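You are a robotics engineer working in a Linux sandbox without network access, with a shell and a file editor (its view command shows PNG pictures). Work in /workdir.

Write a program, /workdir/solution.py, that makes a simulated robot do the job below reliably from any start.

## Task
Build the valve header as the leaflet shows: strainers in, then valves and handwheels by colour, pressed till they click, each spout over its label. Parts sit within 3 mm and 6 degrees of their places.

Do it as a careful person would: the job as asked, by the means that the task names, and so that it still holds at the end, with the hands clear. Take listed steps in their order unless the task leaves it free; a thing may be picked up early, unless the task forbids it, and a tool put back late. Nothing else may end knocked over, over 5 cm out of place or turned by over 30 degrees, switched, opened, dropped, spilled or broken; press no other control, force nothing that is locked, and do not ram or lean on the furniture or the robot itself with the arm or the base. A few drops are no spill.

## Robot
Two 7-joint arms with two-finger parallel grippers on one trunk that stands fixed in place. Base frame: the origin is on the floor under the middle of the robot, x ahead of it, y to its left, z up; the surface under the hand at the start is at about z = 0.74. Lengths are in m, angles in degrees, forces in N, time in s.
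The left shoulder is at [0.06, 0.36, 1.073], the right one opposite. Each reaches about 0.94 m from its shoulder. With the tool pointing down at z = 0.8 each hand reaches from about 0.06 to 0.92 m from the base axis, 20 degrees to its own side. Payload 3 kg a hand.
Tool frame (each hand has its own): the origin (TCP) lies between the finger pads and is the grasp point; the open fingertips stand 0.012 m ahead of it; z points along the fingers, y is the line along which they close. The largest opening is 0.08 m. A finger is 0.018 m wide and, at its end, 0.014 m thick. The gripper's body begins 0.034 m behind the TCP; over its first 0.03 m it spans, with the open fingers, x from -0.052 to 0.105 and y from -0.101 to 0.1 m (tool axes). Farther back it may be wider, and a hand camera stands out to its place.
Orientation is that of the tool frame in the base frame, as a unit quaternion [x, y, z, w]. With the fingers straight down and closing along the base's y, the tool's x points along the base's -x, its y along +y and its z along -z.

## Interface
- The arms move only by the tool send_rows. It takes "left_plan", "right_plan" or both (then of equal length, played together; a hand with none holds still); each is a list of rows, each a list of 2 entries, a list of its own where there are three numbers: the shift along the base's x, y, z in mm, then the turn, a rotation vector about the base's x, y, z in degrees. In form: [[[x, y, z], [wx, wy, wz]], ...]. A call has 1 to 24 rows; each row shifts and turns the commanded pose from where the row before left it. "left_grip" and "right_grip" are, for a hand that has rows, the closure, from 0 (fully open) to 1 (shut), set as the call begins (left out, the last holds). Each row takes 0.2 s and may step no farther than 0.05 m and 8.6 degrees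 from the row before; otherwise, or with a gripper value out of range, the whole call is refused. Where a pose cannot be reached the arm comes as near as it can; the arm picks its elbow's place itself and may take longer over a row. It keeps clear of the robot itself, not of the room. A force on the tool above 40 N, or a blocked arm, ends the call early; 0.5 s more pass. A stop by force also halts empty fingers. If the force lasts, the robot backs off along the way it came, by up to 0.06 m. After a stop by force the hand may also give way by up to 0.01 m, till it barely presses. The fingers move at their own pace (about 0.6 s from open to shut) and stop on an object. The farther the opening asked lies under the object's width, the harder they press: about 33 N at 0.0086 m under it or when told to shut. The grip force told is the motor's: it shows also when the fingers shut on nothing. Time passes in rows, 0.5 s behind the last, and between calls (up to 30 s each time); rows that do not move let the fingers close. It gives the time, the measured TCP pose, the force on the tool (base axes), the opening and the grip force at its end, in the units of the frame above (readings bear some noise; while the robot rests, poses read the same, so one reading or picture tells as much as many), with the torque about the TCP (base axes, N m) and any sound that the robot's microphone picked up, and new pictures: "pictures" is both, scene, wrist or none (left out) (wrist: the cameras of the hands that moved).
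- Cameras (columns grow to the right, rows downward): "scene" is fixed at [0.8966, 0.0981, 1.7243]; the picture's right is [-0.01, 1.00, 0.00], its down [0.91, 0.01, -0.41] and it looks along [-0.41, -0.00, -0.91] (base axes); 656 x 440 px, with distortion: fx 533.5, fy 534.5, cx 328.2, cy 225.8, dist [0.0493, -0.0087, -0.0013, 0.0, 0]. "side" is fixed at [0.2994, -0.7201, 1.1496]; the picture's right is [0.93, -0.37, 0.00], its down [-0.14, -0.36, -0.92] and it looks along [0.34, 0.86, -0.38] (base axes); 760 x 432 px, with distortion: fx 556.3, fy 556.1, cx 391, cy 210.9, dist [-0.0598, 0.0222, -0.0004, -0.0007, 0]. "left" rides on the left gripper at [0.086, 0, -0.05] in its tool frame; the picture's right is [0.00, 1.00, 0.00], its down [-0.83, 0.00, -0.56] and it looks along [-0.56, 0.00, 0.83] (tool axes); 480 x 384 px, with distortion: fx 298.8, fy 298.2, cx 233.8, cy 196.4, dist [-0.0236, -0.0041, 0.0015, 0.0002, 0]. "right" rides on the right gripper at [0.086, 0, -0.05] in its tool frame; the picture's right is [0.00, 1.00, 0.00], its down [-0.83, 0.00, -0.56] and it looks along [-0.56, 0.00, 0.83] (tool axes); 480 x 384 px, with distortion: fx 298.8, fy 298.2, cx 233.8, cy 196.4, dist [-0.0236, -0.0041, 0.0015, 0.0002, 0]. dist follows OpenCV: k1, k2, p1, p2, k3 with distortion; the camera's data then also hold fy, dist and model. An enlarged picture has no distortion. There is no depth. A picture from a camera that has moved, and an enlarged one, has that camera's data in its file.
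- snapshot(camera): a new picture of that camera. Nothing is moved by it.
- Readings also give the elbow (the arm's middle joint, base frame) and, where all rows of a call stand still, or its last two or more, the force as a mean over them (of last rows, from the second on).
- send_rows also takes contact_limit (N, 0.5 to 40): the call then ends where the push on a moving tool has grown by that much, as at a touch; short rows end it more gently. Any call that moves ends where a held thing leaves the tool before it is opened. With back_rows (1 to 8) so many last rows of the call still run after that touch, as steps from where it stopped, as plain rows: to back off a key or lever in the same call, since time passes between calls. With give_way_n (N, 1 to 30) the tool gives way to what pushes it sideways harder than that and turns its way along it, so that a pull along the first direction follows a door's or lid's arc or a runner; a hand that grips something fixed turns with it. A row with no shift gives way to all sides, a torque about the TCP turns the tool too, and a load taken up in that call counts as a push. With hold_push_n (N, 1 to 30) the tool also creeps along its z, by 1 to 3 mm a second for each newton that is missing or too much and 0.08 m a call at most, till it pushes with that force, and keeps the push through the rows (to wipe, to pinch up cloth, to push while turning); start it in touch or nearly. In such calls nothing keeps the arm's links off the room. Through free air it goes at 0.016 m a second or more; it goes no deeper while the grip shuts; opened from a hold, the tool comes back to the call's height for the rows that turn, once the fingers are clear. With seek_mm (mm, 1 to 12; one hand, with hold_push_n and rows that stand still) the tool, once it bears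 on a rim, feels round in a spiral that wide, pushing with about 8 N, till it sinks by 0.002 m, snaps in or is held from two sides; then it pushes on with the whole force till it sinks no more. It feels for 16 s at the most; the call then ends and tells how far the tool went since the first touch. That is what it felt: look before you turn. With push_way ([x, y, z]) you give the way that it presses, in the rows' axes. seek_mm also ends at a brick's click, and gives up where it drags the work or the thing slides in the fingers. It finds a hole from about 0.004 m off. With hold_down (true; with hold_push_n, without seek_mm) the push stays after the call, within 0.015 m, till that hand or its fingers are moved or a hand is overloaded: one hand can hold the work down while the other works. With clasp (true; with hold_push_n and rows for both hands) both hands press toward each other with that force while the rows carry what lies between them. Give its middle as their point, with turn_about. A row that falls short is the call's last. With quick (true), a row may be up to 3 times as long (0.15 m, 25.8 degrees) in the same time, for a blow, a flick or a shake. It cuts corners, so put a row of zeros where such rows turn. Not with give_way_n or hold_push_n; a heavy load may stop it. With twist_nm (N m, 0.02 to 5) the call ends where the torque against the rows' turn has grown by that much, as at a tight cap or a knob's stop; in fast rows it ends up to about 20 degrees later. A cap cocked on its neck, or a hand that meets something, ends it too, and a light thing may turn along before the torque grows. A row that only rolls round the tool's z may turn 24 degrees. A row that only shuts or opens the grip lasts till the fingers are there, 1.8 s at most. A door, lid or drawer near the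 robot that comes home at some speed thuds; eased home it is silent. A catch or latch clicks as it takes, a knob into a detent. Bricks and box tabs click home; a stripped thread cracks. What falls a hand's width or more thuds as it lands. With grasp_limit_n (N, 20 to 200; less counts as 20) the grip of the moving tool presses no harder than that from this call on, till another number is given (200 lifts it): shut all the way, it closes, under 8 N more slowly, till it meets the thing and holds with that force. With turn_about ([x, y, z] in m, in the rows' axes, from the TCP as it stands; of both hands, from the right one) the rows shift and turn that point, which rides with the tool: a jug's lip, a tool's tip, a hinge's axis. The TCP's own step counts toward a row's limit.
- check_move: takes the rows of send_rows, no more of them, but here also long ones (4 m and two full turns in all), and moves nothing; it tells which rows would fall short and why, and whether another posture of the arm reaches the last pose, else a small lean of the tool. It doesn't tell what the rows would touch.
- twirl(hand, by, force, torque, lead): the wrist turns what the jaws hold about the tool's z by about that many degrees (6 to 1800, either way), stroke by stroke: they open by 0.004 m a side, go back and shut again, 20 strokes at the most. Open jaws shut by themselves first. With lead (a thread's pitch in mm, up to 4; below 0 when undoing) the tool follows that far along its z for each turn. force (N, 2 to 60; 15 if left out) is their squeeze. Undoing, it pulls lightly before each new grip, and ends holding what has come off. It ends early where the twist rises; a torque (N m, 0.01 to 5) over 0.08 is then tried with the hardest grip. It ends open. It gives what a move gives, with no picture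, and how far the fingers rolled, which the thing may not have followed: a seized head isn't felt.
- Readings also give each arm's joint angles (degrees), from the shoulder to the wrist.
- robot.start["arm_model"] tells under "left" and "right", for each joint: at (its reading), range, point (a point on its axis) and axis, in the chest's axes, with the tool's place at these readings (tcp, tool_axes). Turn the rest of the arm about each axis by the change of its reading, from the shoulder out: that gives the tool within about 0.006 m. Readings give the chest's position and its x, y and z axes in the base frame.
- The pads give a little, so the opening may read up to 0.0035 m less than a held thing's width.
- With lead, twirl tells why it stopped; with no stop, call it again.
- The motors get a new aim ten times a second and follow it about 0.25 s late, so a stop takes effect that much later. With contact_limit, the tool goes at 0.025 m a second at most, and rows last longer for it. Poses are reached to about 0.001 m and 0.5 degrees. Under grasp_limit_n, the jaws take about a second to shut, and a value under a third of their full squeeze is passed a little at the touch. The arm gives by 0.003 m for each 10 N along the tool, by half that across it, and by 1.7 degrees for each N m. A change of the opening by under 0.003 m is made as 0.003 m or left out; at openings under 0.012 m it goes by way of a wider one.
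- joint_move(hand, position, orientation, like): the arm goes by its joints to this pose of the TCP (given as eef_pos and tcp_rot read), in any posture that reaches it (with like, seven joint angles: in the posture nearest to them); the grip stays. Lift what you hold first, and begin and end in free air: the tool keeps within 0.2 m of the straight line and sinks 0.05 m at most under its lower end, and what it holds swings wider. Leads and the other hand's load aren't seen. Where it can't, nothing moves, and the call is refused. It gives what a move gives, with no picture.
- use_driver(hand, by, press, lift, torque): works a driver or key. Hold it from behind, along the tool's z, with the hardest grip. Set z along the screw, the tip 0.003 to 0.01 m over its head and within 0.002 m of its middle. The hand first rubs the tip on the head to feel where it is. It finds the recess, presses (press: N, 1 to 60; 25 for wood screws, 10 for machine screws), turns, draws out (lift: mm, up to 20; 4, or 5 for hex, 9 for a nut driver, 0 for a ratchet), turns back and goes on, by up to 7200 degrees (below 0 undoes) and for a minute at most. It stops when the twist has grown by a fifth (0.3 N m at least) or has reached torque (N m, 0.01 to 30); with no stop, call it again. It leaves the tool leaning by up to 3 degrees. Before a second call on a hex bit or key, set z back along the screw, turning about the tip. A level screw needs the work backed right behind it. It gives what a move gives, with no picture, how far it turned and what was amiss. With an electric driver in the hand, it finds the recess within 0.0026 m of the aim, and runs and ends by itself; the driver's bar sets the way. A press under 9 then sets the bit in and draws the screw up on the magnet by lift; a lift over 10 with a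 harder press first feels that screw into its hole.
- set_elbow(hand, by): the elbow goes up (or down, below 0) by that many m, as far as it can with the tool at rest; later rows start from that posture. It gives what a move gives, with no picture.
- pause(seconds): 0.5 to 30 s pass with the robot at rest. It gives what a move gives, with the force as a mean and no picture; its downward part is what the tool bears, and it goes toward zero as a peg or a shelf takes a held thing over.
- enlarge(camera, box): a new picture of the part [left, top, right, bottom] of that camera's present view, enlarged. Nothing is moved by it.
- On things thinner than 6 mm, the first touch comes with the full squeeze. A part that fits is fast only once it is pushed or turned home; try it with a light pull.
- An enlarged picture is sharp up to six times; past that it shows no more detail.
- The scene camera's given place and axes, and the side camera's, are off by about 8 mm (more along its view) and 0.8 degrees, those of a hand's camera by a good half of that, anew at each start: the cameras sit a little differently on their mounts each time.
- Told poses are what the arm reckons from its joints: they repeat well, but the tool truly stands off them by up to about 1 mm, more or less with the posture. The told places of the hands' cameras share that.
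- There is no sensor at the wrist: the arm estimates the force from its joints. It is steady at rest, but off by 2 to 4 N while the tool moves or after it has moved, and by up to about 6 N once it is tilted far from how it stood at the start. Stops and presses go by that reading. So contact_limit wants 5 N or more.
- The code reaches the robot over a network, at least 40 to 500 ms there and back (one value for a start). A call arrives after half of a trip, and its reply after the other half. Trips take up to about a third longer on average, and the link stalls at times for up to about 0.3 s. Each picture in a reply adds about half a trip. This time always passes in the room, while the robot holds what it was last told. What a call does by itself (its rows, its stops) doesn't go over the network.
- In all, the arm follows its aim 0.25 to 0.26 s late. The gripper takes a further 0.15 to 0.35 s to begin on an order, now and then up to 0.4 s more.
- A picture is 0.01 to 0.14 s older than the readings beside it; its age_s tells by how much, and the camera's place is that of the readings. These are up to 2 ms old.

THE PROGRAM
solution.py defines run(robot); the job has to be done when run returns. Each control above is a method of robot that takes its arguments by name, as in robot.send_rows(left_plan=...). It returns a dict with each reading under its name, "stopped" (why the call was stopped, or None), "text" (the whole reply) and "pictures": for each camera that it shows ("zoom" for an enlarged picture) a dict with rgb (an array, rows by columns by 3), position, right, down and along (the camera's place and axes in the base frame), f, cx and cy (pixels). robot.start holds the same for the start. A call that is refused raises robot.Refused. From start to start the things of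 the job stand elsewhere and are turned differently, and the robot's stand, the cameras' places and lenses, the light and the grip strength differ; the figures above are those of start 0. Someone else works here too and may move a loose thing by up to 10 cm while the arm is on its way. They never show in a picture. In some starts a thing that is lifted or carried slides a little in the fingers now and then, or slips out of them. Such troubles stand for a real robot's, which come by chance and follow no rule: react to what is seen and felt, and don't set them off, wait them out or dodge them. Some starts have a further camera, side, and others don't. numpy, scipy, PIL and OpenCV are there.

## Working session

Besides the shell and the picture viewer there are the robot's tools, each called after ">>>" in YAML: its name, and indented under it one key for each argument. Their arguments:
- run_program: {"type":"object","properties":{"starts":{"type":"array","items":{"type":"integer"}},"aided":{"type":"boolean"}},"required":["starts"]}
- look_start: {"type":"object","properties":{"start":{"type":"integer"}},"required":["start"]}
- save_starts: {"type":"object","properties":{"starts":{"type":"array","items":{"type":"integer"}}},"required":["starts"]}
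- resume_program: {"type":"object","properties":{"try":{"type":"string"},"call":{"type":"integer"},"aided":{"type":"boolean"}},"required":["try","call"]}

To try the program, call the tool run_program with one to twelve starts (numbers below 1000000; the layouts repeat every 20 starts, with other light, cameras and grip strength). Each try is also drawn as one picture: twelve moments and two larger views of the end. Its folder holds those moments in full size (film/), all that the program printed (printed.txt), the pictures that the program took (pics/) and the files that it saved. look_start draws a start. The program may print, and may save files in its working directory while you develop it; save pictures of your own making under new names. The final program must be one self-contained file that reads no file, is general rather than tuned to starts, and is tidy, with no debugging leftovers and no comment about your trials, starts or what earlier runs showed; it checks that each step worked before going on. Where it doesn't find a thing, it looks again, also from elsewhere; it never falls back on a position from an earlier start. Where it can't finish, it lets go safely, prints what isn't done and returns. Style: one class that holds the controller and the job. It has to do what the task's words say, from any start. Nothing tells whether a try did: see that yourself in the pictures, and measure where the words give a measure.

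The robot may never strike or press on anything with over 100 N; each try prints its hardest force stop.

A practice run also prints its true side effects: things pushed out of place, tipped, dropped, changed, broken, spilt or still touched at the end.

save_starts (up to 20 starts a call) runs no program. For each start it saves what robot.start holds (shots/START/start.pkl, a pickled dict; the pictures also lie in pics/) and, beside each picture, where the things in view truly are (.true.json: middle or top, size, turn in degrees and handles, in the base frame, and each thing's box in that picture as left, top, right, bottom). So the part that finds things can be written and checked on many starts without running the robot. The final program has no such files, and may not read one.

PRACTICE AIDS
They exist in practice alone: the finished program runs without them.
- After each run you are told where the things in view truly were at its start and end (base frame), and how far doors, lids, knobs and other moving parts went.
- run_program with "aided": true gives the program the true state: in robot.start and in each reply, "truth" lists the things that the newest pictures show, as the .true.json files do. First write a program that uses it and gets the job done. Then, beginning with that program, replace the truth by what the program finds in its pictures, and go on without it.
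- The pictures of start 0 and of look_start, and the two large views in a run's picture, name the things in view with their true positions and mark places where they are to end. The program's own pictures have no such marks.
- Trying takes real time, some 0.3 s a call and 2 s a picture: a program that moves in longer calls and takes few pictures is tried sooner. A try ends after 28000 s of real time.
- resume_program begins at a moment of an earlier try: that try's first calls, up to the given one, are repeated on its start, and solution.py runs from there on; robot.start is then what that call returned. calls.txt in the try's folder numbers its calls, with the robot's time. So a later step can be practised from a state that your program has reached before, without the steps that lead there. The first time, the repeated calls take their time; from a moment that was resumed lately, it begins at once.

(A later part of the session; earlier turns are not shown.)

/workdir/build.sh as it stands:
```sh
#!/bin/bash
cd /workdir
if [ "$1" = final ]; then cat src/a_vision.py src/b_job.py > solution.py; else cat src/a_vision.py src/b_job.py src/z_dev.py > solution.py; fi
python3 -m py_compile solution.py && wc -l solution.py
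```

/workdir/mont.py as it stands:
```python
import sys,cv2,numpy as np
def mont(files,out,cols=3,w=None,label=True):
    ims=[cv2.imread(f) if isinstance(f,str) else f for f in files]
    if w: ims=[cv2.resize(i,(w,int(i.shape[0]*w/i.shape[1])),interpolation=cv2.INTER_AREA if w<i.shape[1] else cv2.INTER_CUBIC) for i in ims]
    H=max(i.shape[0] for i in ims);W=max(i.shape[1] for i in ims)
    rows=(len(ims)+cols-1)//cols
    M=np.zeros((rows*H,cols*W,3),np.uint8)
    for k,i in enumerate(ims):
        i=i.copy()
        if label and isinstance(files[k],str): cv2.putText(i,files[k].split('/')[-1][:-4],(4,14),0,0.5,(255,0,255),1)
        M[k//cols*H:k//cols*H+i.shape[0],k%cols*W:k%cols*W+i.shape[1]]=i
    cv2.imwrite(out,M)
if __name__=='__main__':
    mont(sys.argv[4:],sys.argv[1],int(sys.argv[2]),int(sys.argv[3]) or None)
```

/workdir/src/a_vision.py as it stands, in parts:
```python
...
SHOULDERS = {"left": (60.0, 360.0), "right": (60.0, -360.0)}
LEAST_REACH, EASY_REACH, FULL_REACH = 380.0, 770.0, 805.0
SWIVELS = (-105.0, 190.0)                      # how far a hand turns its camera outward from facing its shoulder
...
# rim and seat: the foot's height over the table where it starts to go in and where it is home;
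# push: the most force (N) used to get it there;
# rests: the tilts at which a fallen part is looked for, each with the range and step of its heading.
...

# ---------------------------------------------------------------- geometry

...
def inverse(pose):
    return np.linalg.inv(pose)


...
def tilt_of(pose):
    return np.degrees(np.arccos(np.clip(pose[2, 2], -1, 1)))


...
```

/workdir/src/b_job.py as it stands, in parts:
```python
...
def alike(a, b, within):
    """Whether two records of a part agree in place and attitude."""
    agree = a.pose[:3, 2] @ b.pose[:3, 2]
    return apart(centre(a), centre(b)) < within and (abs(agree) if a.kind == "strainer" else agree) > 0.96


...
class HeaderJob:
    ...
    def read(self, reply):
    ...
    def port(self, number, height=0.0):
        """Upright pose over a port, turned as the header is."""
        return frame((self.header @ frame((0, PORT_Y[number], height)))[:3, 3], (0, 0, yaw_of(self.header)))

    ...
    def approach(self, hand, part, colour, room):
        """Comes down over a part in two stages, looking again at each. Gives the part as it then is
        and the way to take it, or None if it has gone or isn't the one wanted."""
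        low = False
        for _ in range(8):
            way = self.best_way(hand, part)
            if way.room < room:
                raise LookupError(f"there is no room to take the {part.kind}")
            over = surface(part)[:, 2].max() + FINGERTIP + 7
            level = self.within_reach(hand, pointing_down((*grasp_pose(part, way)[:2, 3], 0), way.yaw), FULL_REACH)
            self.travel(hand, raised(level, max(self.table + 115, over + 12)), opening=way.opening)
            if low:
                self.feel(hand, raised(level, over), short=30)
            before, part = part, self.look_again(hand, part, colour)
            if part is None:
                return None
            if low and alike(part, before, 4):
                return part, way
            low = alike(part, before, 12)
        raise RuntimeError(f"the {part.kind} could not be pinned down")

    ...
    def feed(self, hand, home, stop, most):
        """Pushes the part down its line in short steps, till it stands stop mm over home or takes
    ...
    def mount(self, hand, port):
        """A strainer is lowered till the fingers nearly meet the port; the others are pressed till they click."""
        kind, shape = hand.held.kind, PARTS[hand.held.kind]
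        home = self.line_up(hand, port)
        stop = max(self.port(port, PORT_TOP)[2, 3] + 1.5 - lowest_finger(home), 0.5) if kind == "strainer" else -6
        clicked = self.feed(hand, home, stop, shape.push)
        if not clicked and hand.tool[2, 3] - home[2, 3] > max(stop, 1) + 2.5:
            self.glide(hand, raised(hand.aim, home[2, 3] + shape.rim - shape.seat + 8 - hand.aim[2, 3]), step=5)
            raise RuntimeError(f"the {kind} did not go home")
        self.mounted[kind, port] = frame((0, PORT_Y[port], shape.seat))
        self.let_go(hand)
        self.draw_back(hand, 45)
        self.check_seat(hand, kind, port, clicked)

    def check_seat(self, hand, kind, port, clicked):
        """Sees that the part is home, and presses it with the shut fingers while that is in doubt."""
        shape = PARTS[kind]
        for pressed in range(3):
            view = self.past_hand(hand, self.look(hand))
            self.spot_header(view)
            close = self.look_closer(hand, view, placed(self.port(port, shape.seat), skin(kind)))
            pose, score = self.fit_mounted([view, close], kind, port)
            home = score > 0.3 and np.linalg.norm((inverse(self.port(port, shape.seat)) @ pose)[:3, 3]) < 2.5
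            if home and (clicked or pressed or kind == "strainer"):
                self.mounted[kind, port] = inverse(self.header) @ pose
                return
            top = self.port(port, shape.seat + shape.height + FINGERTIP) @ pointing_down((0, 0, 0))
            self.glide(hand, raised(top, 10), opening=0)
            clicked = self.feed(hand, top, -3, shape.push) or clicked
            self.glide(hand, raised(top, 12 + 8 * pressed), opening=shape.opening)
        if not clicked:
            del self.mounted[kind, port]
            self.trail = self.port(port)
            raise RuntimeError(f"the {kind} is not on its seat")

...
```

```bash
cd /workdir && grep "^\[39[2-9] \|^\[4[0-3][0-9] " runs/026_start59/log.txt | cut -c1-130 | head -52; python3 rp.py 26_59 "[99,101,103,109]" 4 320; grep -h " pick " runs/02[2-6]*/log.txt | awk '{s=($4=="left")?360:-360; r=sqrt(($8-60)^2+($9-s)^2); if(r>775) print int(r), $5}' | sort -n | uniq -c | tr '\n' ';'
```

```text
[392 p99]   HELD wheel 0.59 was 0.3 -0.1 -14.2 r 0.2 -0.2 -7.2 now 0.2 0.1 -14.0 r 0.4 -0.6 -7.2
[392 p99]   header True 695.3 36.6 740.7 r 0.0 -0.0 6.7 
[392 p99]   stem valve 0 0.74 -0.0 0.1 48.7 r 0.1 0.0 -0.0 
[392 p99]   HOME 709.2 -82.7 863.4 r -0.3 0.6 15.0
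[393 p99]       r 3 709.9 -82.6 877.1 yaw 14.7 pitch 0.6 F 0.7 0.1 -0.1 w 37.8  
[394 p99]       r 3 709.4 -82.3 874.1 yaw 15.2 pitch 0.5 F -0.3 0.0 0.5 w 37.8  
[395 p99]       r 3 709.2 -82.9 871.2 yaw 15.2 pitch 0.5 F 0.0 -0.1 0.5 w 37.8  
[396 p99]       r 3 709.2 -82.8 868.6 yaw 14.7 pitch 0.9 F 0.7 0.9 0.8 w 37.8  
[397 p99]       r 3 709.3 -83.0 865.1 yaw 14.8 pitch 0.7 F 0.9 1.2 2.0 w 37.8  
[398 p99]       r 3 709.7 -82.7 865.0 yaw 14.8 pitch 0.6 F -0.9 0.5 7.0 w 37.8  
[399 p99]       r 3 709.6 -82.7 864.9 yaw 14.8 pitch 0.4 F 1.2 1.1 9.5 w 37.8  
[400 p99]       r 3 709.7 -82.6 864.8 yaw 14.8 pitch 0.2 F -0.3 0.3 14.5 w 37.8  
[401 p99]       r 2 709.7 -82.5 864.7 yaw 14.8 pitch 0.3 F -2.4 -0.6 18.1 w 37.8  
[402 p99]       r 2 709.6 -82.3 864.7 yaw 15.3 pitch 0.2 F 1.1 0.3 18.9 w 37.8  
[403 p99]       r 2 709.0 -82.4 863.5 yaw 15.3 pitch 0.2 F -2.5 -0.1 20.6 w 37.8 snap 
[404 p99]       r 2 709.1 -82.3 863.0 yaw 15.1 pitch 0.4 F -0.7 -1.3 21.5 w 37.8  
[405 p99]       r 2 709.5 -82.0 862.6 yaw 15.1 pitch 0.5 F -1.7 1.1 23.5 w 37.8  
[406 p99]       r 2 709.6 -82.5 861.7 yaw 15.1 pitch 0.4 F -0.4 0.2 24.1 w 37.4  
[407 p99]       r 2 709.6 -82.5 861.7 yaw 15.1 pitch 0.3 F -1.6 -0.1 26.4 w 37.4  
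[408 p99]       r 11 709.6 -82.6 861.7 yaw 15.1 pitch 0.2 F -3.1 0.4 3.5 w 37.4  
[409 p99]       r 1 709.6 -82.5 861.8 yaw 15.1 pitch 0.2 F 0.5 0.1 0.9 w 49.3  
[410 p99]       r 7 709.9 -82.3 905.8 yaw 15.1 pitch 0.2 F 0.7 0.7 0.5 w 49.3  
[411 p100]   header True 695.3 36.7 740.9 r -0.0 -0.0 6.7 
[412 p101]   MOUNTED wheel 0 0.21 -0.1 0.2 109.1 r -4.3 -4.4 0.0 
[413 p101]       r 4 710.1 -82.7 888.6 yaw 6.8 pitch 0.1 F 0.7 0.1 0.7 w 0.0  
[414 p101]       r 3 709.8 -82.6 885.9 yaw 6.8 pitch 0.1 F 0.4 0.3 0.5 w 0.0  
[415 p101]       r 3 709.2 -82.1 882.3 yaw 6.8 pitch 0.1 F 0.9 1.5 0.6 w 0.0  
[416 p101]       r 3 709.0 -82.6 879.6 yaw 6.4 pitch -0.2 F -0.1 0.7 1.8 w 0.0  
[417 p101]       r 3 709.4 -83.0 879.3 yaw 6.4 pitch -0.2 F -0.4 0.2 5.7 w 0.0  
[418 p101]       r 3 709.6 -83.5 879.2 yaw 6.4 pitch -0.3 F -0.5 -0.9 10.5 w 0.0  
[419 p101]       r 3 709.9 -83.6 879.1 yaw 6.8 pitch 0.0 F -2.7 -3.8 15.9 w 0.0  
[420 p101]       r 2 709.4 -83.8 878.8 yaw 6.8 pitch -0.2 F 0.0 -4.0 17.5 w 0.0  
[421 p101]       r 2 709.4 -84.0 878.8 yaw 6.8 pitch -0.3 F 0.3 -3.6 19.1 w 0.0  
[422 p101]       r 2 709.4 -84.1 878.7 yaw 6.8 pitch -0.3 F -0.8 -4.0 22.4 w 0.0  
[423 p101]       r 2 709.4 -84.3 878.7 yaw 6.8 pitch -0.1 F 1.4 -3.0 24.6 w 0.0  
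[424 p101]       r 2 709.5 -84.6 878.6 yaw 6.8 pitch -0.2 F 1.1 -3.4 26.2 w 0.0  
[425 p101]       r 2 709.5 -84.7 878.6 yaw 6.8 pitch -0.3 F 2.0 -3.9 29.1 w 0.0  
[426 p101]       r 2 709.5 -84.8 878.6 yaw 6.2 pitch -0.2 F 1.8 -4.3 30.9 w 0.0  
[427 p101]       r 2 709.5 -84.7 878.6 yaw 6.5 pitch -0.2 F 2.1 -5.1 33.1 w 0.0  
[428 p101]       r 2 709.5 -84.7 878.6 yaw 6.5 pitch -0.3 F 1.4 -5.6 35.5 w 0.0  
[429 p101]       r 2 709.4 -84.7 878.6 yaw 6.5 pitch -0.3 F 3.1 -6.2 36.6 w 0.0  
[430 p101]       r 2 709.4 -84.7 878.6 yaw 6.5 pitch -0.3 F 3.3 -6.3 36.7 w 0.0  
[431 p101]       r 2 709.3 -84.6 878.6 yaw 6.5 pitch -0.3 F 5.4 -6.5 36.3 w 0.0  
[432 p101]       r 2 709.4 -84.6 878.6 yaw 6.7 pitch -0.2 F 2.6 -6.1 36.6 w 0.0  
[433 p101]       r 2 709.4 -84.6 878.6 yaw 6.7 pitch -0.2 F 2.8 -6.4 36.4 w 0.0  
[434 p101]       r 15 709.5 -84.7 878.7 yaw 6.7 pitch 0.0 F 0.8 0.3 2.1 w 0.0  
[435 p101]       r 3 709.4 -83.3 889.9 yaw 6.5 pitch -0.2 F 0.5 0.8 -0.2 w 49.3  
[436 p102]   header True 695.4 36.8 740.7 r 0.0 -0.0 6.6 
[437 p103]   MOUNTED wheel 0 0.74 0.1 0.2 109.2 r -0.2 -0.2 -0.0 
[437 p103] install wheel 1 0
[437 p103] pick right wheel yellow 0.84 658.3 -320.3 745.5 r -0.0 -0.0 -0.0 yellow 0
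[437 p103]   WAY right cost 1.6 room 4.8 yaw 0.0 pitch 0.0 hold 14.5 end False
      1 779 wheel;      4 780 wheel;      2 781 wheel;      1 797 valve;      2 804 wheel;    136 805 valve;      1 814 strainer;      3 816 strainer;
```

View /workdir/tmp/a.jpg

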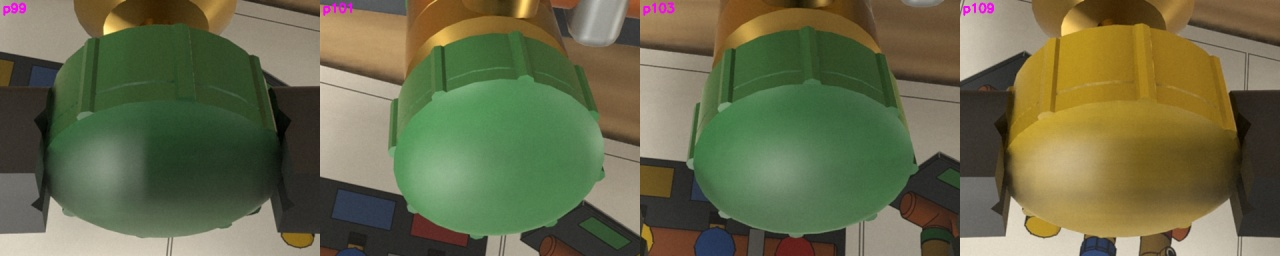

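```bash
cd /workdir && python3 - <<'E'
a=open('src/a_vision.py').read()
def repa(old,new):
    global a
    assert a.count(old)==1,(a.count(old),old)
    a=a.replace(old,new)
repa("380.0, 770.0, 805.0","380.0, 770.0, 790.0")
old=a[a.index("# push: the most force"):a.index("# ---------------------------------------------------------------- geometry")]
new='''# push and press: the most force (N) used to get it there, in the fingers and under their tips;
# rests: the tilts at which a fallen part is looked for, each with the range and step of its heading.
PARTS = {
    "strainer": SimpleNamespace(
        height=38.0, taper=((0, 38), (8.5, 8.5)), grip=35.5, holds=(7, 19, 28), width=16.3, opening=32.0,
        rim=76.0, seat=50.0, push=7.0, press=7.0, rests=[(90, 180, 10)]),
    "valve": SimpleNamespace(
        height=71.4, taper=((52, 60, 61), (18.25, 11, 4)), grip=45.0, holds=(12, 19, 45), width=36.0, opening=56.0,
        rim=88.0, seat=49.0, push=33.0, press=33.0,
        rests=[(0, 1, 1), (15, 360, 60), (38, 360, 30), (65, 360, 20), (90, 360, 12), (110, 360, 20)]),
    "wheel": SimpleNamespace(
        height=17.0, taper=((14.5, 17), (20, 6)), grip=14.5, holds=(7, 16), width=38.0, opening=49.0,
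        rim=120.5, seat=109.0, push=10.0, press=33.0, rests=[(0, 1, 1), (28, 360, 45), (60, 360, 30), (90, 180, 15)]),
}


'''
repa(old,new)
open('src/a_vision.py','w').write(a)
b=open('src/b_job.py').read()
def rep(old,new):
    global b
    assert b.count(old)==1,(b.count(old),old)
    b=b.replace(old,new)
rep('''        and the way to take it, or None if it has gone or isn't the one wanted."""''','''        and the way to take it, or None if it isn't there or isn't the one wanted."""''')
rep('''            if part is None:
                return None
            if low and alike(part, before, 4):
                return part, way
            low = alike(part, before, 12)
''','''            if part is None or not alike(part, before, 12):
                return None
            if low and alike(part, before, 4):
                return part, way
            low = True
''')
rep('''        low = False
        for _ in range(8):''','''        low = False
        for _ in range(5):''')
rep('''        """A strainer is lowered till the fingers nearly meet the port; the others are pressed till they click."""''',
'''        """A strainer is lowered till the fingers nearly meet the port, a valve is pushed till it clicks,
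        and a wheel, which would twist in the fingers, is set on its stem to be pressed home from above."""''')
rep('''            home = score > 0.3 and np.linalg.norm((inverse(self.port(port, shape.seat)) @ pose)[:3, 3]) < 2.5
''','''            error = inverse(self.port(port, shape.seat)) @ pose
            home = score > 0.4 and np.linalg.norm(error[:3, 3]) < 2.5 and (kind == "strainer" or tilt_of(error) < 3.5)
''')
rep("self.feed(hand, top, -3, shape.push)","self.feed(hand, top, -3, shape.press)")
open('src/b_job.py','w').write(b)
E
./build.sh
```

```text
1524 solution.py
```

>>> run_program:
  starts: [79,54,62,51,48,49]

```text
start 79: the program ran to its end; ended at 903 s after 593 calls; force stops 0; side effects: none; picture: runs/027_start79/film.png
truly, at the start (base frame, m): copper header middle [0.675, 0.035, 0.778], turned -83.0 degrees; mesh strainer middle [0.732, -0.216, 0.764], turned -98.0 degrees; mesh strainer middle [0.725, -0.262, 0.764], turned -98.0 degrees; mesh strainer middle [0.719, -0.307, 0.764], turned -98.0 degrees; mesh strainer middle [0.712, -0.353, 0.764], turned -98.0 degrees; red push-fit valve middle [0.712, 0.285, 0.781], turned -90.0 degrees; red handwheel middle [0.671, -0.231, 0.753], turned -98.0 degrees; blue push-fit valve middle [0.622, 0.385, 0.781], turned -90.0 degrees; blue handwheel middle [0.593, -0.311, 0.753], turned -98.0 degrees; yellow push-fit valve middle [0.712, 0.385, 0.781], turned -90.0 degrees; yellow handwheel middle [0.658, -0.32, 0.753], turned -98.0 degrees; green push-fit valve middle [0.622, 0.285, 0.781], turned -90.0 degrees; green handwheel middle [0.606, -0.222, 0.753], turned -98.0 degrees; handwheel tray middle [0.657, -0.275, 0.747], turned -98.0 degrees; valve tray middle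 [0.665, 0.335, 0.747], turned -90.0 degrees; header leaflet middle [0.886, 0.023, 0.873], turned -92.0 degrees
truly, at the end (base frame, m): copper header middle [0.675, 0.035, 0.778], turned -83.0 degrees; mesh strainer middle [0.71, -0.082, 0.809], turned -92.0 degrees; mesh strainer middle [0.7, -0.002, 0.809], turned -92.0 degrees; mesh strainer middle [0.691, 0.077, 0.809], turned -92.0 degrees; mesh strainer middle [0.682, 0.156, 0.809], turned -96.0 degrees; red push-fit valve middle [0.673, 0.155, 0.825], turned -83.0 degrees; red handwheel middle [0.681, 0.156, 0.858], turned -83.0 degrees; blue push-fit valve middle [0.683, 0.076, 0.825], turned -83.0 degrees; blue handwheel middle [0.691, 0.077, 0.858], turned -86.0 degrees; yellow push-fit valve middle [0.692, -0.004, 0.825], turned -83.0 degrees; yellow handwheel middle [0.7, -0.003, 0.858], turned -84.0 degrees; green push-fit valve middle [0.701, -0.083, 0.825], turned -83.0 degrees; green handwheel middle [0.709, -0.082, 0.858], turned -84.0 degrees; valve tray middle [0.665, 0.334, 0.747], turned -90.0 degrees
The header is built.
calls 593 time 903 cpu 20

start 54: the program ran to its end; ended at 956 s after 551 calls; force stops 0; side effects: none; picture: runs/027_start54/film.png
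truly, at the start (base frame, m): copper header middle [0.617, 0.08, 0.778], turned -102.0 degrees; mesh strainer middle [0.686, -0.16, 0.764], turned -95.0 degrees; mesh strainer middle [0.682, -0.206, 0.764], turned -95.0 degrees; mesh strainer middle [0.678, -0.252, 0.764], turned -95.0 degrees; mesh strainer middle [0.675, -0.298, 0.764], turned -95.0 degrees; red push-fit valve middle [0.662, 0.335, 0.781], turned -90.0 degrees; red handwheel middle [0.626, -0.179, 0.753], turned -95.0 degrees; blue push-fit valve middle [0.572, 0.435, 0.781], turned -90.0 degrees; blue handwheel middle [0.553, -0.263, 0.753], turned -95.0 degrees; yellow push-fit valve middle [0.662, 0.435, 0.781], turned -90.0 degrees; yellow handwheel middle [0.619, -0.269, 0.753], turned -95.0 degrees; green push-fit valve middle [0.572, 0.335, 0.781], turned -90.0 degrees; green handwheel middle [0.561, -0.174, 0.753], turned -95.0 degrees; handwheel tray middle [0.615, -0.223, 0.747], turned -95.0 degrees; valve tray middle [0.615, 0.385, 0.747], turned -90.0 degrees; header leaflet middle [0.832, 0.088, 0.873], turned -90.0 degrees
truly, at the end (base frame, m): copper header middle [0.617, 0.08, 0.778], turned -102.0 degrees; mesh strainer middle [0.611, -0.042, 0.809], turned -103.0 degrees; mesh strainer middle [0.629, 0.036, 0.809], turned -108.0 degrees; mesh strainer middle [0.646, 0.115, 0.809], turned -108.0 degrees; mesh strainer middle [0.663, 0.193, 0.809], turned -101.0 degrees; red push-fit valve middle [0.655, 0.194, 0.825], turned -102.0 degrees; red handwheel middle [0.663, 0.192, 0.858], turned -100.0 degrees; blue push-fit valve middle [0.638, 0.116, 0.825], turned -103.0 degrees; blue handwheel middle [0.646, 0.114, 0.858], turned -102.0 degrees; yellow push-fit valve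 middle [0.62, 0.038, 0.825], turned -103.0 degrees; yellow handwheel middle [0.628, 0.036, 0.858], turned -103.0 degrees; green push-fit valve middle [0.603, -0.04, 0.825], turned -103.0 degrees; green handwheel middle [0.611, -0.042, 0.858], turned -103.0 degrees; valve tray middle [0.616, 0.386, 0.747], turned -90.0 degrees
The header is built.
calls 551 time 956 cpu 19

start 62: the program ran to its end; ended at 872 s after 570 calls; force stops 0; side effects: none; picture: runs/027_start62/film.png
truly, at the start (base frame, m): copper header middle [0.617, 0.133, 0.778], turned -85.0 degrees; mesh strainer middle [0.681, -0.106, 0.764], turned -90.0 degrees; mesh strainer middle [0.681, -0.152, 0.764], turned -90.0 degrees; mesh strainer middle [0.681, -0.198, 0.764], turned -90.0 degrees; mesh strainer middle [0.681, -0.244, 0.764], turned -90.0 degrees; red push-fit valve middle [0.662, 0.385, 0.781], turned -90.0 degrees; red handwheel middle [0.623, -0.13, 0.753], turned -90.0 degrees; blue push-fit valve middle [0.572, 0.485, 0.781], turned -90.0 degrees; blue handwheel middle [0.557, -0.22, 0.753], turned -90.0 degrees; yellow push-fit valve middle [0.662, 0.485, 0.781], turned -90.0 degrees; yellow handwheel middle [0.623, -0.22, 0.753], turned -90.0 degrees; green push-fit valve middle [0.572, 0.385, 0.781], turned -90.0 degrees; green handwheel middle [0.557, -0.13, 0.753], turned -90.0 degrees; handwheel tray middle [0.615, -0.175, 0.747], turned -90.0 degrees; valve tray middle [0.615, 0.435, 0.747], turned -90.0 degrees; header leaflet middle [0.836, 0.12, 0.873], turned -92.0 degrees
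truly, at the end (base frame, m): copper header middle [0.617, 0.133, 0.778], turned -85.0 degrees; mesh strainer middle [0.648, 0.016, 0.809], turned -85.0 degrees; mesh strainer middle [0.641, 0.095, 0.809], turned -88.0 degrees; mesh strainer middle [0.634, 0.174, 0.809], turned -87.0 degrees; mesh strainer middle [0.628, 0.254, 0.809], turned -84.0 degrees; red push-fit valve middle [0.619, 0.253, 0.825], turned -85.0 degrees; red handwheel middle [0.627, 0.254, 0.858], turned -86.0 degrees; blue push-fit valve middle [0.626, 0.174, 0.825], turned -85.0 degrees; blue handwheel middle [0.634, 0.174, 0.858], turned -85.0 degrees; yellow push-fit valve middle [0.633, 0.094, 0.825], turned -85.0 degrees; yellow handwheel middle [0.641, 0.095, 0.858], turned -84.0 degrees; green push-fit valve middle [0.64, 0.014, 0.825], turned -85.0 degrees; green handwheel middle [0.648, 0.015, 0.858], turned -85.0 degrees; valve tray middle [0.615, 0.435, 0.747], turned -90.0 degrees
The header is built.
calls 570 time 872 cpu 19

start 51: the program ran to its end; ended at 892 s after 624 calls; force stops 0; side effects: none; picture: runs/027_start51/film.png
truly, at the start (base frame, m): copper header middle [0.663, 0.168, 0.778], turned -83.0 degrees; mesh strainer middle [0.734, -0.062, 0.764], turned -93.0 degrees; mesh strainer middle [0.731, -0.108, 0.764], turned -93.0 degrees; mesh strainer middle [0.729, -0.154, 0.764], turned -93.0 degrees; mesh strainer middle [0.727, -0.2, 0.764], turned -93.0 degrees; red push-fit valve middle [0.712, 0.435, 0.781], turned -90.0 degrees; red handwheel middle [0.675, -0.083, 0.753], turned -93.0 degrees; blue push-fit valve middle [0.622, 0.535, 0.781], turned -90.0 degrees; blue handwheel middle [0.604, -0.17, 0.753], turned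 -93.0 degrees; yellow push-fit valve middle [0.712, 0.535, 0.781], turned -90.0 degrees; yellow handwheel middle [0.67, -0.173, 0.753], turned -93.0 degrees; green push-fit valve middle [0.622, 0.435, 0.781], turned -90.0 degrees; green handwheel middle [0.609, -0.08, 0.753], turned -93.0 degrees; handwheel tray middle [0.664, -0.128, 0.747], turned -93.0 degrees; valve tray middle [0.665, 0.485, 0.747], turned -90.0 degrees; header leaflet middle [0.883, 0.165, 0.873], turned -88.0 degrees
truly, at the end (base frame, m): copper header middle [0.663, 0.168, 0.778], turned -83.0 degrees; mesh strainer middle [0.697, 0.052, 0.809], turned -82.0 degrees; mesh strainer middle [0.688, 0.131, 0.809], turned -88.0 degrees; mesh strainer middle [0.678, 0.21, 0.809], turned -88.0 degrees; mesh strainer middle [0.668, 0.29, 0.809], turned -95.0 degrees; red push-fit valve middle [0.66, 0.289, 0.825], turned -83.0 degrees; red handwheel middle [0.668, 0.29, 0.858], turned -82.0 degrees; blue push-fit valve middle [0.67, 0.21, 0.825], turned -83.0 degrees; blue handwheel middle [0.677, 0.211, 0.858], turned -84.0 degrees; yellow push-fit valve middle [0.679, 0.13, 0.825], turned -83.0 degrees; yellow handwheel middle [0.687, 0.131, 0.858], turned -81.0 degrees; green push-fit valve middle [0.689, 0.051, 0.825], turned -83.0 degrees; green handwheel middle [0.697, 0.052, 0.858], turned -84.0 degrees; valve tray middle [0.665, 0.485, 0.747], turned -90.0 degrees
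strainer 4: the strainer slipped out of the left hand
The header is built.
calls 624 time 892 cpu 22

start 48: the program ran to its end; ended at 817 s after 574 calls; force stops 0; side effects: none; picture: runs/027_start48/film.png
truly, at the start (base frame, m): copper header middle [0.659, 0.026, 0.778], turned -95.0 degrees; mesh strainer middle [0.721, -0.198, 0.764], turned -84.0 degrees; mesh strainer middle [0.725, -0.244, 0.764], turned -84.0 degrees; mesh strainer middle [0.73, -0.289, 0.764], turned -84.0 degrees; mesh strainer middle [0.735, -0.335, 0.764], turned -84.0 degrees; red push-fit valve middle [0.712, 0.285, 0.781], turned -90.0 degrees; red handwheel middle [0.666, -0.227, 0.753], turned -84.0 degrees; blue push-fit valve middle [0.622, 0.385, 0.781], turned -90.0 degrees; blue handwheel middle [0.609, -0.324, 0.753], turned -84.0 degrees; yellow push-fit valve middle [0.712, 0.385, 0.781], turned -90.0 degrees; yellow handwheel middle [0.675, -0.317, 0.753], turned -84.0 degrees; green push-fit valve middle [0.622, 0.285, 0.781], turned -90.0 degrees; green handwheel middle [0.6, -0.234, 0.753], turned -84.0 degrees; valve tray middle [0.665, 0.335, 0.747], turned -90.0 degrees; handwheel tray middle [0.662, -0.273, 0.747], turned -84.0 degrees; header leaflet middle [0.894, 0.02, 0.873], turned -90.0 degrees
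truly, at the end (base frame, m): copper header middle [0.659, 0.026, 0.778], turned -95.0 degrees; mesh strainer middle [0.669, -0.095, 0.809], turned -89.0 degrees; mesh strainer middle [0.676, -0.016, 0.809], turned -89.0 degrees; mesh strainer middle [0.683, 0.064, 0.809], turned -89.0 degrees; mesh strainer middle [0.689, 0.143, 0.809], turned -88.0 degrees; red push-fit valve middle [0.682, 0.144, 0.825], turned -95.0 degrees; red handwheel middle [0.689, 0.143, 0.858], turned -95.0 degrees; blue push-fit valve middle [0.675, 0.065, 0.825], turned -95.0 degrees; blue handwheel middle [0.683, 0.064, 0.858], turned -94.0 degrees; yellow push-fit valve middle [0.668, -0.015, 0.825], turned -95.0 degrees; yellow handwheel middle [0.676, -0.016, 0.858], turned -94.0 degrees; green push-fit valve middle [0.661, -0.095, 0.825], turned -95.0 degrees; green handwheel middle [0.669, -0.096, 0.858], turned -93.0 degrees; valve tray middle [0.665, 0.335, 0.747], turned -90.0 degrees
The header is built.
calls 574 time 816 cpu 19

start 49: the program ran to its end; ended at 772 s after 551 calls; force stops 0; side effects: none; picture: runs/027_start49/film.png
truly, at the start (base frame, m): copper header middle [0.621, -0.01, 0.778], turned -85.0 degrees; mesh strainer middle [0.681, -0.256, 0.764], turned -90.0 degrees; mesh strainer middle [0.681, -0.302, 0.764], turned -90.0 degrees; mesh strainer middle [0.681, -0.348, 0.764], turned -90.0 degrees; mesh strainer middle [0.681, -0.394, 0.764], turned -90.0 degrees; red push-fit valve middle [0.662, 0.235, 0.781], turned -90.0 degrees; red handwheel middle [0.623, -0.28, 0.753], turned -90.0 degrees; blue push-fit valve middle [0.572, 0.335, 0.781], turned -90.0 degrees; blue handwheel middle [0.557, -0.37, 0.753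], turned -90.0 degrees; yellow push-fit valve middle [0.662, 0.335, 0.781], turned -90.0 degrees; yellow handwheel middle [0.623, -0.37, 0.753], turned -90.0 degrees; green push-fit valve middle [0.572, 0.235, 0.781], turned -90.0 degrees; green handwheel middle [0.557, -0.28, 0.753], turned -90.0 degrees; header leaflet middle [0.824, -0.052, 0.873], turned -90.0 degrees; handwheel tray middle [0.615, -0.325, 0.747], turned -90.0 degrees; valve tray middle [0.615, 0.285, 0.747], turned -90.0 degrees
truly, at the end (base frame, m): copper header middle [0.621, -0.01, 0.778], turned -85.0 degrees; mesh strainer middle [0.652, -0.127, 0.809], turned -85.0 degrees; mesh strainer middle [0.645, -0.048, 0.809], turned -85.0 degrees; mesh strainer middle [0.638, 0.032, 0.809], turned -109.0 degrees; mesh strainer middle [0.631, 0.112, 0.809], turned -85.0 degrees; red push-fit valve middle [0.623, 0.111, 0.825], turned -85.0 degrees; red handwheel middle [0.631, 0.111, 0.858], turned -86.0 degrees; blue push-fit valve middle [0.63, 0.031, 0.825], turned -85.0 degrees; blue handwheel middle [0.638, 0.032, 0.858], turned -82.0 degrees; yellow push-fit valve middle [0.637, -0.049, 0.825], turned -85.0 degrees; yellow handwheel middle [0.645, -0.048, 0.858], turned -85.0 degrees; green push-fit valve middle [0.644, -0.128, 0.825], turned -85.0 degrees; green handwheel middle [0.652, -0.128, 0.858], turned -85.0 degrees; handwheel tray middle [0.615, -0.325, 0.747], turned -90.0 degrees; valve tray middle [0.615, 0.285, 0.747], turned -90.0 degrees
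valve 2: the valve slipped out of the left hand
The header is built.
calls 551 time 772 cpu 22
```

```bash
cd /workdir && for d in runs/027*; do echo $d $(grep -c snap $d/log.txt) snaps; grep "MOUNTED wheel" $d/log.txt | awk '{printf "%s:%s z%s (%s %s) | ", $5,$6,$9,$11,$12}'; echo; done; awk '/install wheel 1/{f=1} /install wheel 2/{f=0} f' runs/027_start79/log.txt | awk '/HOME/{g=1} g' | cut -c1-110
```

```text
runs/027_start48 8 snaps
0:0.80 z110.1 (-0.0 -0.4) | 0:0.84 z109.0 (-0.0 -0.3) | 1:0.81 z110.5 (-0.0 -0.0) | 1:0.86 z109.3 (0.3 -0.2) | 2:0.87 z110.2 (-0.0 -0.1) | 2:0.89 z109.1 (-0.2 -0.2) | 3:0.81 z109.7 (0.2 0.1) | 3:0.83 z108.7 (-0.1 0.3) | 
runs/027_start49 8 snaps
0:0.83 z110.1 (-0.0 -0.2) | 0:0.78 z109.2 (-0.0 -0.1) | 1:0.85 z110.4 (-0.3 0.1) | 1:0.77 z109.2 (-0.3 -0.0) | 2:0.89 z110.3 (0.2 0.1) | 2:0.84 z109.1 (0.2 0.1) | 3:0.86 z110.4 (-0.1 0.4) | 3:0.87 z108.9 (0.1 0.0) | 
runs/027_start51 8 snaps
0:0.86 z110.1 (-0.1 0.1) | 0:0.80 z109.0 (0.1 -0.1) | 1:0.83 z110.3 (0.0 0.1) | 1:0.81 z109.3 (0.1 0.0) | 2:0.83 z110.3 (-0.0 -0.0) | 2:0.85 z109.0 (-0.3 0.1) | 3:0.81 z110.1 (-0.1 0.1) | 3:0.81 z108.9 (-0.0 0.4) | 
runs/027_start54 8 snaps
0:0.82 z110.4 (-0.4 0.0) | 0:0.76 z109.2 (0.0 -0.0) | 1:0.78 z110.4 (-0.1 0.1) | 1:0.72 z109.2 (-0.2 0.0) | 2:0.88 z110.3 (-0.1 0.1) | 2:0.77 z109.1 (-0.1 -0.1) | 3:0.81 z110.4 (0.2 0.1) | 3:0.81 z109.2 (0.2 0.1) | 
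runs/027_start62 8 snaps
0:0.78 z110.1 (-0.1 0.1) | 0:0.79 z109.0 (-0.2 -0.0) | 1:0.76 z110.3 (0.1 0.1) | 1:0.75 z109.2 (-0.2 0.2) | 2:0.87 z110.5 (-0.0 -0.1) | 2:0.86 z109.4 (0.1 -0.1) | 3:0.84 z110.4 (0.1 -0.1) | 3:0.87 z109.3 (0.1 -0.2) | 
runs/027_start79 8 snaps
0:0.85 z110.3 (-0.2 0.1) | 0:0.77 z109.2 (-0.0 -0.0) | 1:0.75 z110.0 (0.4 1.1) | 1:0.83 z109.2 (0.1 -0.0) | 2:0.87 z110.6 (0.2 0.2) | 2:0.88 z109.3 (0.1 0.1) | 3:0.81 z110.4 (-0.2 0.5) | 3:0.85 z109.0 (-0.1 0.3) | 
[437 p107]   HOME 700.2 -2.6 863.6 r -0.2 -0.0 14.5
[438 p107]       r 3 699.9 -2.8 877.5 yaw 14.4 pitch -0.2 F 0.7 -1.1 0.8 w 37.8  
[439 p107]       r 3 700.1 -3.0 873.7 yaw 14.4 pitch -0.1 F 0.2 -0.6 0.1 w 37.8  
[440 p107]       r 3 700.2 -2.9 870.8 yaw 14.4 pitch -0.2 F 0.4 -0.3 0.6 w 37.8  
[441 p107]       r 3 699.9 -2.6 868.1 yaw 14.8 pitch 0.1 F 1.0 -0.1 -0.3 w 37.8  
[442 p107]       r 3 699.9 -2.8 865.3 yaw 14.8 pitch 0.1 F 0.1 -0.1 -0.4 w 37.8  
[443 p107]       r 3 700.4 -2.7 865.1 yaw 14.4 pitch -0.2 F -1.4 -1.3 5.4 w 37.8  
[444 p107]       r 3 700.4 -2.5 865.0 yaw 14.2 pitch -0.4 F -1.0 -2.2 9.7 w 37.8  
[445 p107]       r 2 700.4 -2.4 865.0 yaw 14.4 pitch -0.1 F -0.2 -0.5 10.9 w 37.8  
[446 p107]       r 2 700.4 -2.4 864.9 yaw 14.4 pitch -0.1 F -1.4 -1.4 14.5 w 37.8  
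[447 p107]       r 2 700.3 -2.7 864.9 yaw 14.7 pitch -0.2 F 0.6 0.7 13.6 w 37.8  
[448 p107]       r 2 700.2 -2.8 864.9 yaw 14.7 pitch -0.2 F 0.1 0.1 14.0 w 37.8  
[449 p107]       r 2 700.6 -2.7 864.6 yaw 14.3 pitch 0.0 F -1.5 -1.1 13.6 w 37.8  
[450 p107]       r 2 700.6 -2.7 864.6 yaw 14.3 pitch 0.0 F -1.5 -1.0 13.6 w 37.8  
[451 p107]       r 2 700.5 -2.5 864.6 yaw 14.7 pitch 0.1 F 0.3 0.5 13.3 w 37.8  
[452 p107]       r 7 700.5 -2.8 864.8 yaw 14.7 pitch 0.3 F 0.7 0.0 2.8 w 37.8  
[453 p107]       r 1 700.4 -2.7 864.0 yaw 14.7 pitch 0.3 F 1.1 -0.2 -0.1 w 48.9  
[454 p107]       r 7 700.1 -2.6 909.6 yaw 14.7 pitch 0.3 F 1.7 -0.7 0.2 w 48.9  
[455 p108]   header True 694.8 37.3 740.1 r 0.0 -0.0 6.7 
[456 p109]   MOUNTED wheel 1 0.75 0.4 0.0 110.0 r 0.4 1.1 -0.0 
[457 p109]       r 4 699.8 -2.5 887.7 yaw 6.7 pitch 0.2 F 0.5 -0.1 0.7 w 0.0  
[458 p109]       r 3 699.9 -2.5 884.7 yaw 6.7 pitch 0.2 F 0.9 -0.6 1.6 w 0.0  
[459 p109]       r 3 699.0 -2.6 881.8 yaw 6.7 pitch -0.3 F 1.1 0.2 0.8 w 0.0  
[460 p109]       r 3 699.9 -2.7 879.4 yaw 6.7 pitch -0.3 F 0.8 0.9 1.4 w 0.0  
[461 p109]       r 3 699.7 -2.7 879.3 yaw 7.2 pitch -0.0 F 0.6 1.2 7.6 w 0.0  
[462 p109]       r 3 699.9 -2.6 879.2 yaw 6.7 pitch -0.2 F -0.7 -1.6 12.7 w 0.0  
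[463 p109]       r 2 699.9 -2.6 879.2 yaw 6.7 pitch -0.2 F -0.4 0.0 14.0 w 0.0  
[464 p109]       r 2 699.5 -2.5 879.1 yaw 6.7 pitch -0.5 F 0.8 -0.5 17.2 w 0.0  
[465 p109]       r 2 699.7 -2.3 878.4 yaw 6.5 pitch -0.2 F -1.4 -1.3 17.6 w 0.0 snap 
[466 p109]       r 2 699.7 -2.3 878.4 yaw 6.5 pitch -0.3 F 0.6 -0.9 19.4 w 0.0  
[467 p109]       r 2 699.8 -2.3 878.4 yaw 6.9 pitch -0.2 F -1.9 -2.2 22.5 w 0.0  
[468 p109]       r 2 699.8 -2.3 878.3 yaw 6.9 pitch -0.2 F -1.8 -0.1 23.3 w 0.0  
[469 p109]       r 2 699.8 -2.3 878.3 yaw 6.9 pitch -0.2 F -2.8 -1.0 27.0 w 0.0  
[470 p109]       r 11 699.6 -2.3 878.5 yaw 6.9 pitch -0.5 F 1.2 0.0 3.7 w 0.0  
[471 p109]       r 3 699.7 -3.5 889.6 yaw 6.9 pitch -0.3 F -0.2 0.3 -0.3 w 49.1  
[472 p110]   header True 695.2 37.3 740.1 r 0.0 -0.0 6.7 
[473 p111]   MOUNTED wheel 1 0.83 0.1 -0.1 109.2 r 0.1 -0.0 -0.0 
```

```bash
cd /workdir && sed -i 's/if home and (clicked or pressed or kind == "strainer"):/if home and (clicked or pressed == 2 or kind == "strainer"):/' src/b_job.py && grep -n "DROP\|PRINT\|LIES\|install\| pick \|WAY" runs/023_start9/log.txt | grep -v "mesh strainer.*tilt 0" | cut -d: -f2- | cut -c1-130 | uniq -f2 | head -70
```

```text
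[14 p5] install strainer 0 0
[21 p11] pick right strainer None 0.86 681.0 -256.0 744.7 r 0.0 -0.0 -0.0 None 0
[21 p11]   WAY right cost 1.3 room 6.8 yaw 0.0 pitch 0.0 hold 35.5 end False
[24 p13]   WAY right cost 1.3 room 6.7 yaw 0.0 pitch 0.0 hold 35.5 end False
[51 p20] install strainer 1 0
[51 p20] pick right strainer None 0.86 680.5 -302.0 745.4 r 0.0 -0.0 -0.0 None 0
[51 p20]   WAY right cost 1.2 room 7.5 yaw 0.0 pitch 0.0 hold 35.5 end False
[54 p22]   WAY right cost 1.2 room 7.0 yaw 0.0 pitch 0.0 hold 35.5 end False
[64 p23] DROP strainer None 658.4 -147.4 885.0 r -0.1 0.0 2.7
[66 p24]    LIES mesh strainer 651 -248 754 tilt 90 yaw 58.0
[68 p24] PRINT strainer 2: the strainer slipped out of the right hand
[78 p33] pick right strainer None 0.90 680.5 -347.8 745.2 r -0.0 -0.0 -0.0 None 0
[78 p33]   WAY right cost 1.2 room 7.5 yaw 0.0 pitch 0.0 hold 35.5 end False
[81 p35]   WAY right cost 1.2 room 7.3 yaw 0.0 pitch 0.0 hold 35.5 end False
[108 p42] install strainer 2 0
[108 p42] pick right strainer None 0.89 680.4 -393.7 745.0 r -0.0 -0.0 -0.0 None 0
[108 p42]   WAY right cost 1.2 room 7.6 yaw 0.0 pitch 0.0 hold 35.5 end False
[121 p45] DROP strainer None 660.8 -194.6 883.9 r -0.2 0.0 2.1
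[123 p46]    LIES mesh strainer 651 -248 754 tilt 90 yaw 58.0
[123 p46]    LIES mesh strainer 667 -215 757 tilt 54 yaw -110.0
[125 p46] PRINT strainer 3: the strainer slipped out of the right hand
[134 p54]   WAY left cost 11.2 room 1.5 yaw 158.0 pitch 14 hold 28 end False
[134 p54]   WAY right cost 9.1 room 1.5 yaw 148.0 pitch 0 hold 28 end False
[134 p54] pick right strainer None 0.52 642.5 -242.7 748.7 r 24.7 87.5 -24.7 None 0
[134 p54]   WAY right cost 9.1 room 1.5 yaw 148.0 pitch 0 hold 28 end False
[143 p61]   WAY right cost 11.0 room 5.3 yaw 58.0 pitch 0.0 hold 19.0 end True
[153 p66] PRINT strainer 3: something is in the right hand's way
[153 p66]   WAY left cost 18.7 room 0.0 yaw -14.0 pitch -14 hold 7 end False
[153 p66]   WAY right cost 11.0 room 7.0 yaw 58.0 pitch -14.0 hold 19.0 end True
[153 p66] pick right strainer None 0.54 633.8 -239.9 753.5 r 25.1 87.4 -25.1 None 0
[153 p66]   WAY right cost 11.0 room 7.0 yaw 58.0 pitch -14.0 hold 19.0 end True
[163 p70] PRINT strainer 3: something is in the right hand's way
[163 p70]   WAY left cost 17.1 room 0.4 yaw -12.0 pitch -14 hold 7 end False
[163 p70]   WAY right cost 13.3 room 2.2 yaw -12.0 pitch 0 hold 7 end False
[163 p70] pick right strainer None 0.63 634.1 -239.4 753.1 r 24.5 87.5 -24.5 None 0
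[163 p70]   WAY right cost 13.3 room 2.2 yaw -12.0 pitch 0 hold 7 end False
[166 p72]   WAY right cost 12.4 room 6.0 yaw 46.0 pitch 0.0 hold 19.0 end True
[173 p74] PRINT strainer 3: something is in the right hand's way
[173 p74]   WAY left cost 14.5 room 1.0 yaw -12.0 pitch -14 hold 7 end False
[173 p74]   WAY right cost 13.5 room 1.8 yaw -12.0 pitch 0 hold 7 end False
[173 p74] pick right strainer None 0.64 634.0 -238.8 753.6 r 25.1 87.4 -25.1 None 0
[173 p74]   WAY right cost 13.5 room 1.8 yaw -12.0 pitch 0 hold 7 end False
[183 p83]   WAY right cost 12.3 room 1.7 yaw -22.0 pitch 0 hold 7 end False
[189 p85] PRINT strainer 3: something is in the right hand's way
[189 p85]   WAY left cost 13.1 room 1.8 yaw -20.0 pitch -14 hold 7 end False
[189 p85]   WAY right cost 12.6 room 1.8 yaw -20.0 pitch -14 hold 7 end False
[189 p85] pick right strainer None 0.79 635.9 -237.0 753.3 r 25.1 87.4 -25.1 None 0
[189 p85]   WAY right cost 12.6 room 1.8 yaw -20.0 pitch -14 hold 7 end False
[192 p87]   WAY right cost 12.7 room 1.7 yaw -20.0 pitch -14 hold 7 end False
[199 p89] PRINT strainer 3: something is in the right hand's way
[199 p89]   WAY left cost 13.0 room 1.2 yaw 168.0 pitch 14 hold 28 end False
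[199 p89]   WAY right cost 12.5 room 1.2 yaw 168.0 pitch 14 hold 28 end False
[199 p89] pick right strainer None 0.80 635.7 -237.2 753.6 r 25.1 87.4 -25.1 None 0
[199 p89]   WAY right cost 12.5 room 1.2 yaw 168.0 pitch 14 hold 28 end False
[210 p98]   WAY right cost 13.4 room 5.7 yaw 46.0 pitch -14.0 hold 19.0 end True
[218 p100] PRINT strainer 3: something is in the right hand's way
[218 p100]   WAY left cost 42.9 room -5.2 yaw 18.0 pitch -28.0 hold 19.0 end True
[218 p100]   WAY right cost 43.8 room -5.2 yaw -162.0 pitch 28.0 hold 19.0 end True
[218 p100] pick left strainer None 0.76 666.6 -186.8 747.4 r 63.7 72.7 -63.7 None 0
[218 p100]   WAY left cost 42.9 room -5.2 yaw 18.0 pitch -28.0 hold 19.0 end True
[218 p100] PRINT strainer 3 has to wait: there is no room to take the strainer
[218 p100] install strainer 3 0
[218 p100]   WAY left cost 42.9 room -5.2 yaw 18.0 pitch -28.0 hold 19.0 end True
[218 p100]   WAY right cost 43.8 room -5.2 yaw -162.0 pitch 28.0 hold 19.0 end True
[218 p100] pick left strainer None 0.76 666.6 -186.8 747.4 r 63.7 72.7 -63.7 None 0
[218 p100]   WAY left cost 42.9 room -5.2 yaw 18.0 pitch -28.0 hold 19.0 end True
[218 p100] PRINT strainer 4 has to wait: there is no room to take the strainer
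[218 p100] install strainer 2 -20
[218 p100]   WAY left cost 42.9 room -5.2 yaw 18.0 pitch -28.0 hold 19.0 end True
[218 p100]   WAY right cost 43.8 room -5.2 yaw -162.0 pitch 28.0 hold 19.0 end True
```

```bash
cd /workdir && grep "^\[15[0-3] \|^\[16[0-3] \|^\[18[7-9] " runs/023_start9/log.txt | grep "       [lr] " | cut -c1-150; python3 rp.py 23_9 "[47,55,62,67,84,99]" 3 400
```

```text
[151 p66]       r 3 649.7 -248.4 779.5 yaw 58.2 pitch -0.2 F 1.2 0.5 -0.8 w 52.0  
[152 p66]       r 5 650.1 -248.5 766.1 yaw 58.2 pitch -0.2 F 1.4 -1.3 -0.3 w 52.0  stopped in row 4 (right hand): the force on the tool changed
[153 p66]       r 4 650.1 -249.1 766.4 yaw 57.9 pitch -0.3 F 1.4 -0.5 -0.4 w 52.0  stopped in row 3 (right hand): the force on the tool changed
[161 p70]       r 5 650.4 -249.5 784.1 yaw 58.0 pitch -13.8 F 1.2 -0.9 -0.1 w 52.0  
[162 p70]       r 6 649.7 -249.4 765.7 yaw 58.0 pitch -13.7 F 0.8 -0.8 2.6 w 52.0  stopped in row 5 (right hand): the force on the tool changed
[163 p70]       r 4 650.5 -249.0 765.7 yaw 58.2 pitch -13.7 F -0.1 -1.1 3.0 w 52.0  stopped in row 3 (right hand): the force on the tool changed
[188 p85]       r 3 661.9 -254.4 781.7 yaw -21.7 pitch -0.1 F 1.6 0.5 2.4 w 32.0  
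[189 p85]       r 6 661.4 -253.7 780.5 yaw -21.7 pitch -0.2 F 1.3 -0.3 -0.7 w 32.0  stopped in row 3 (right hand): the force on the tool changed
```

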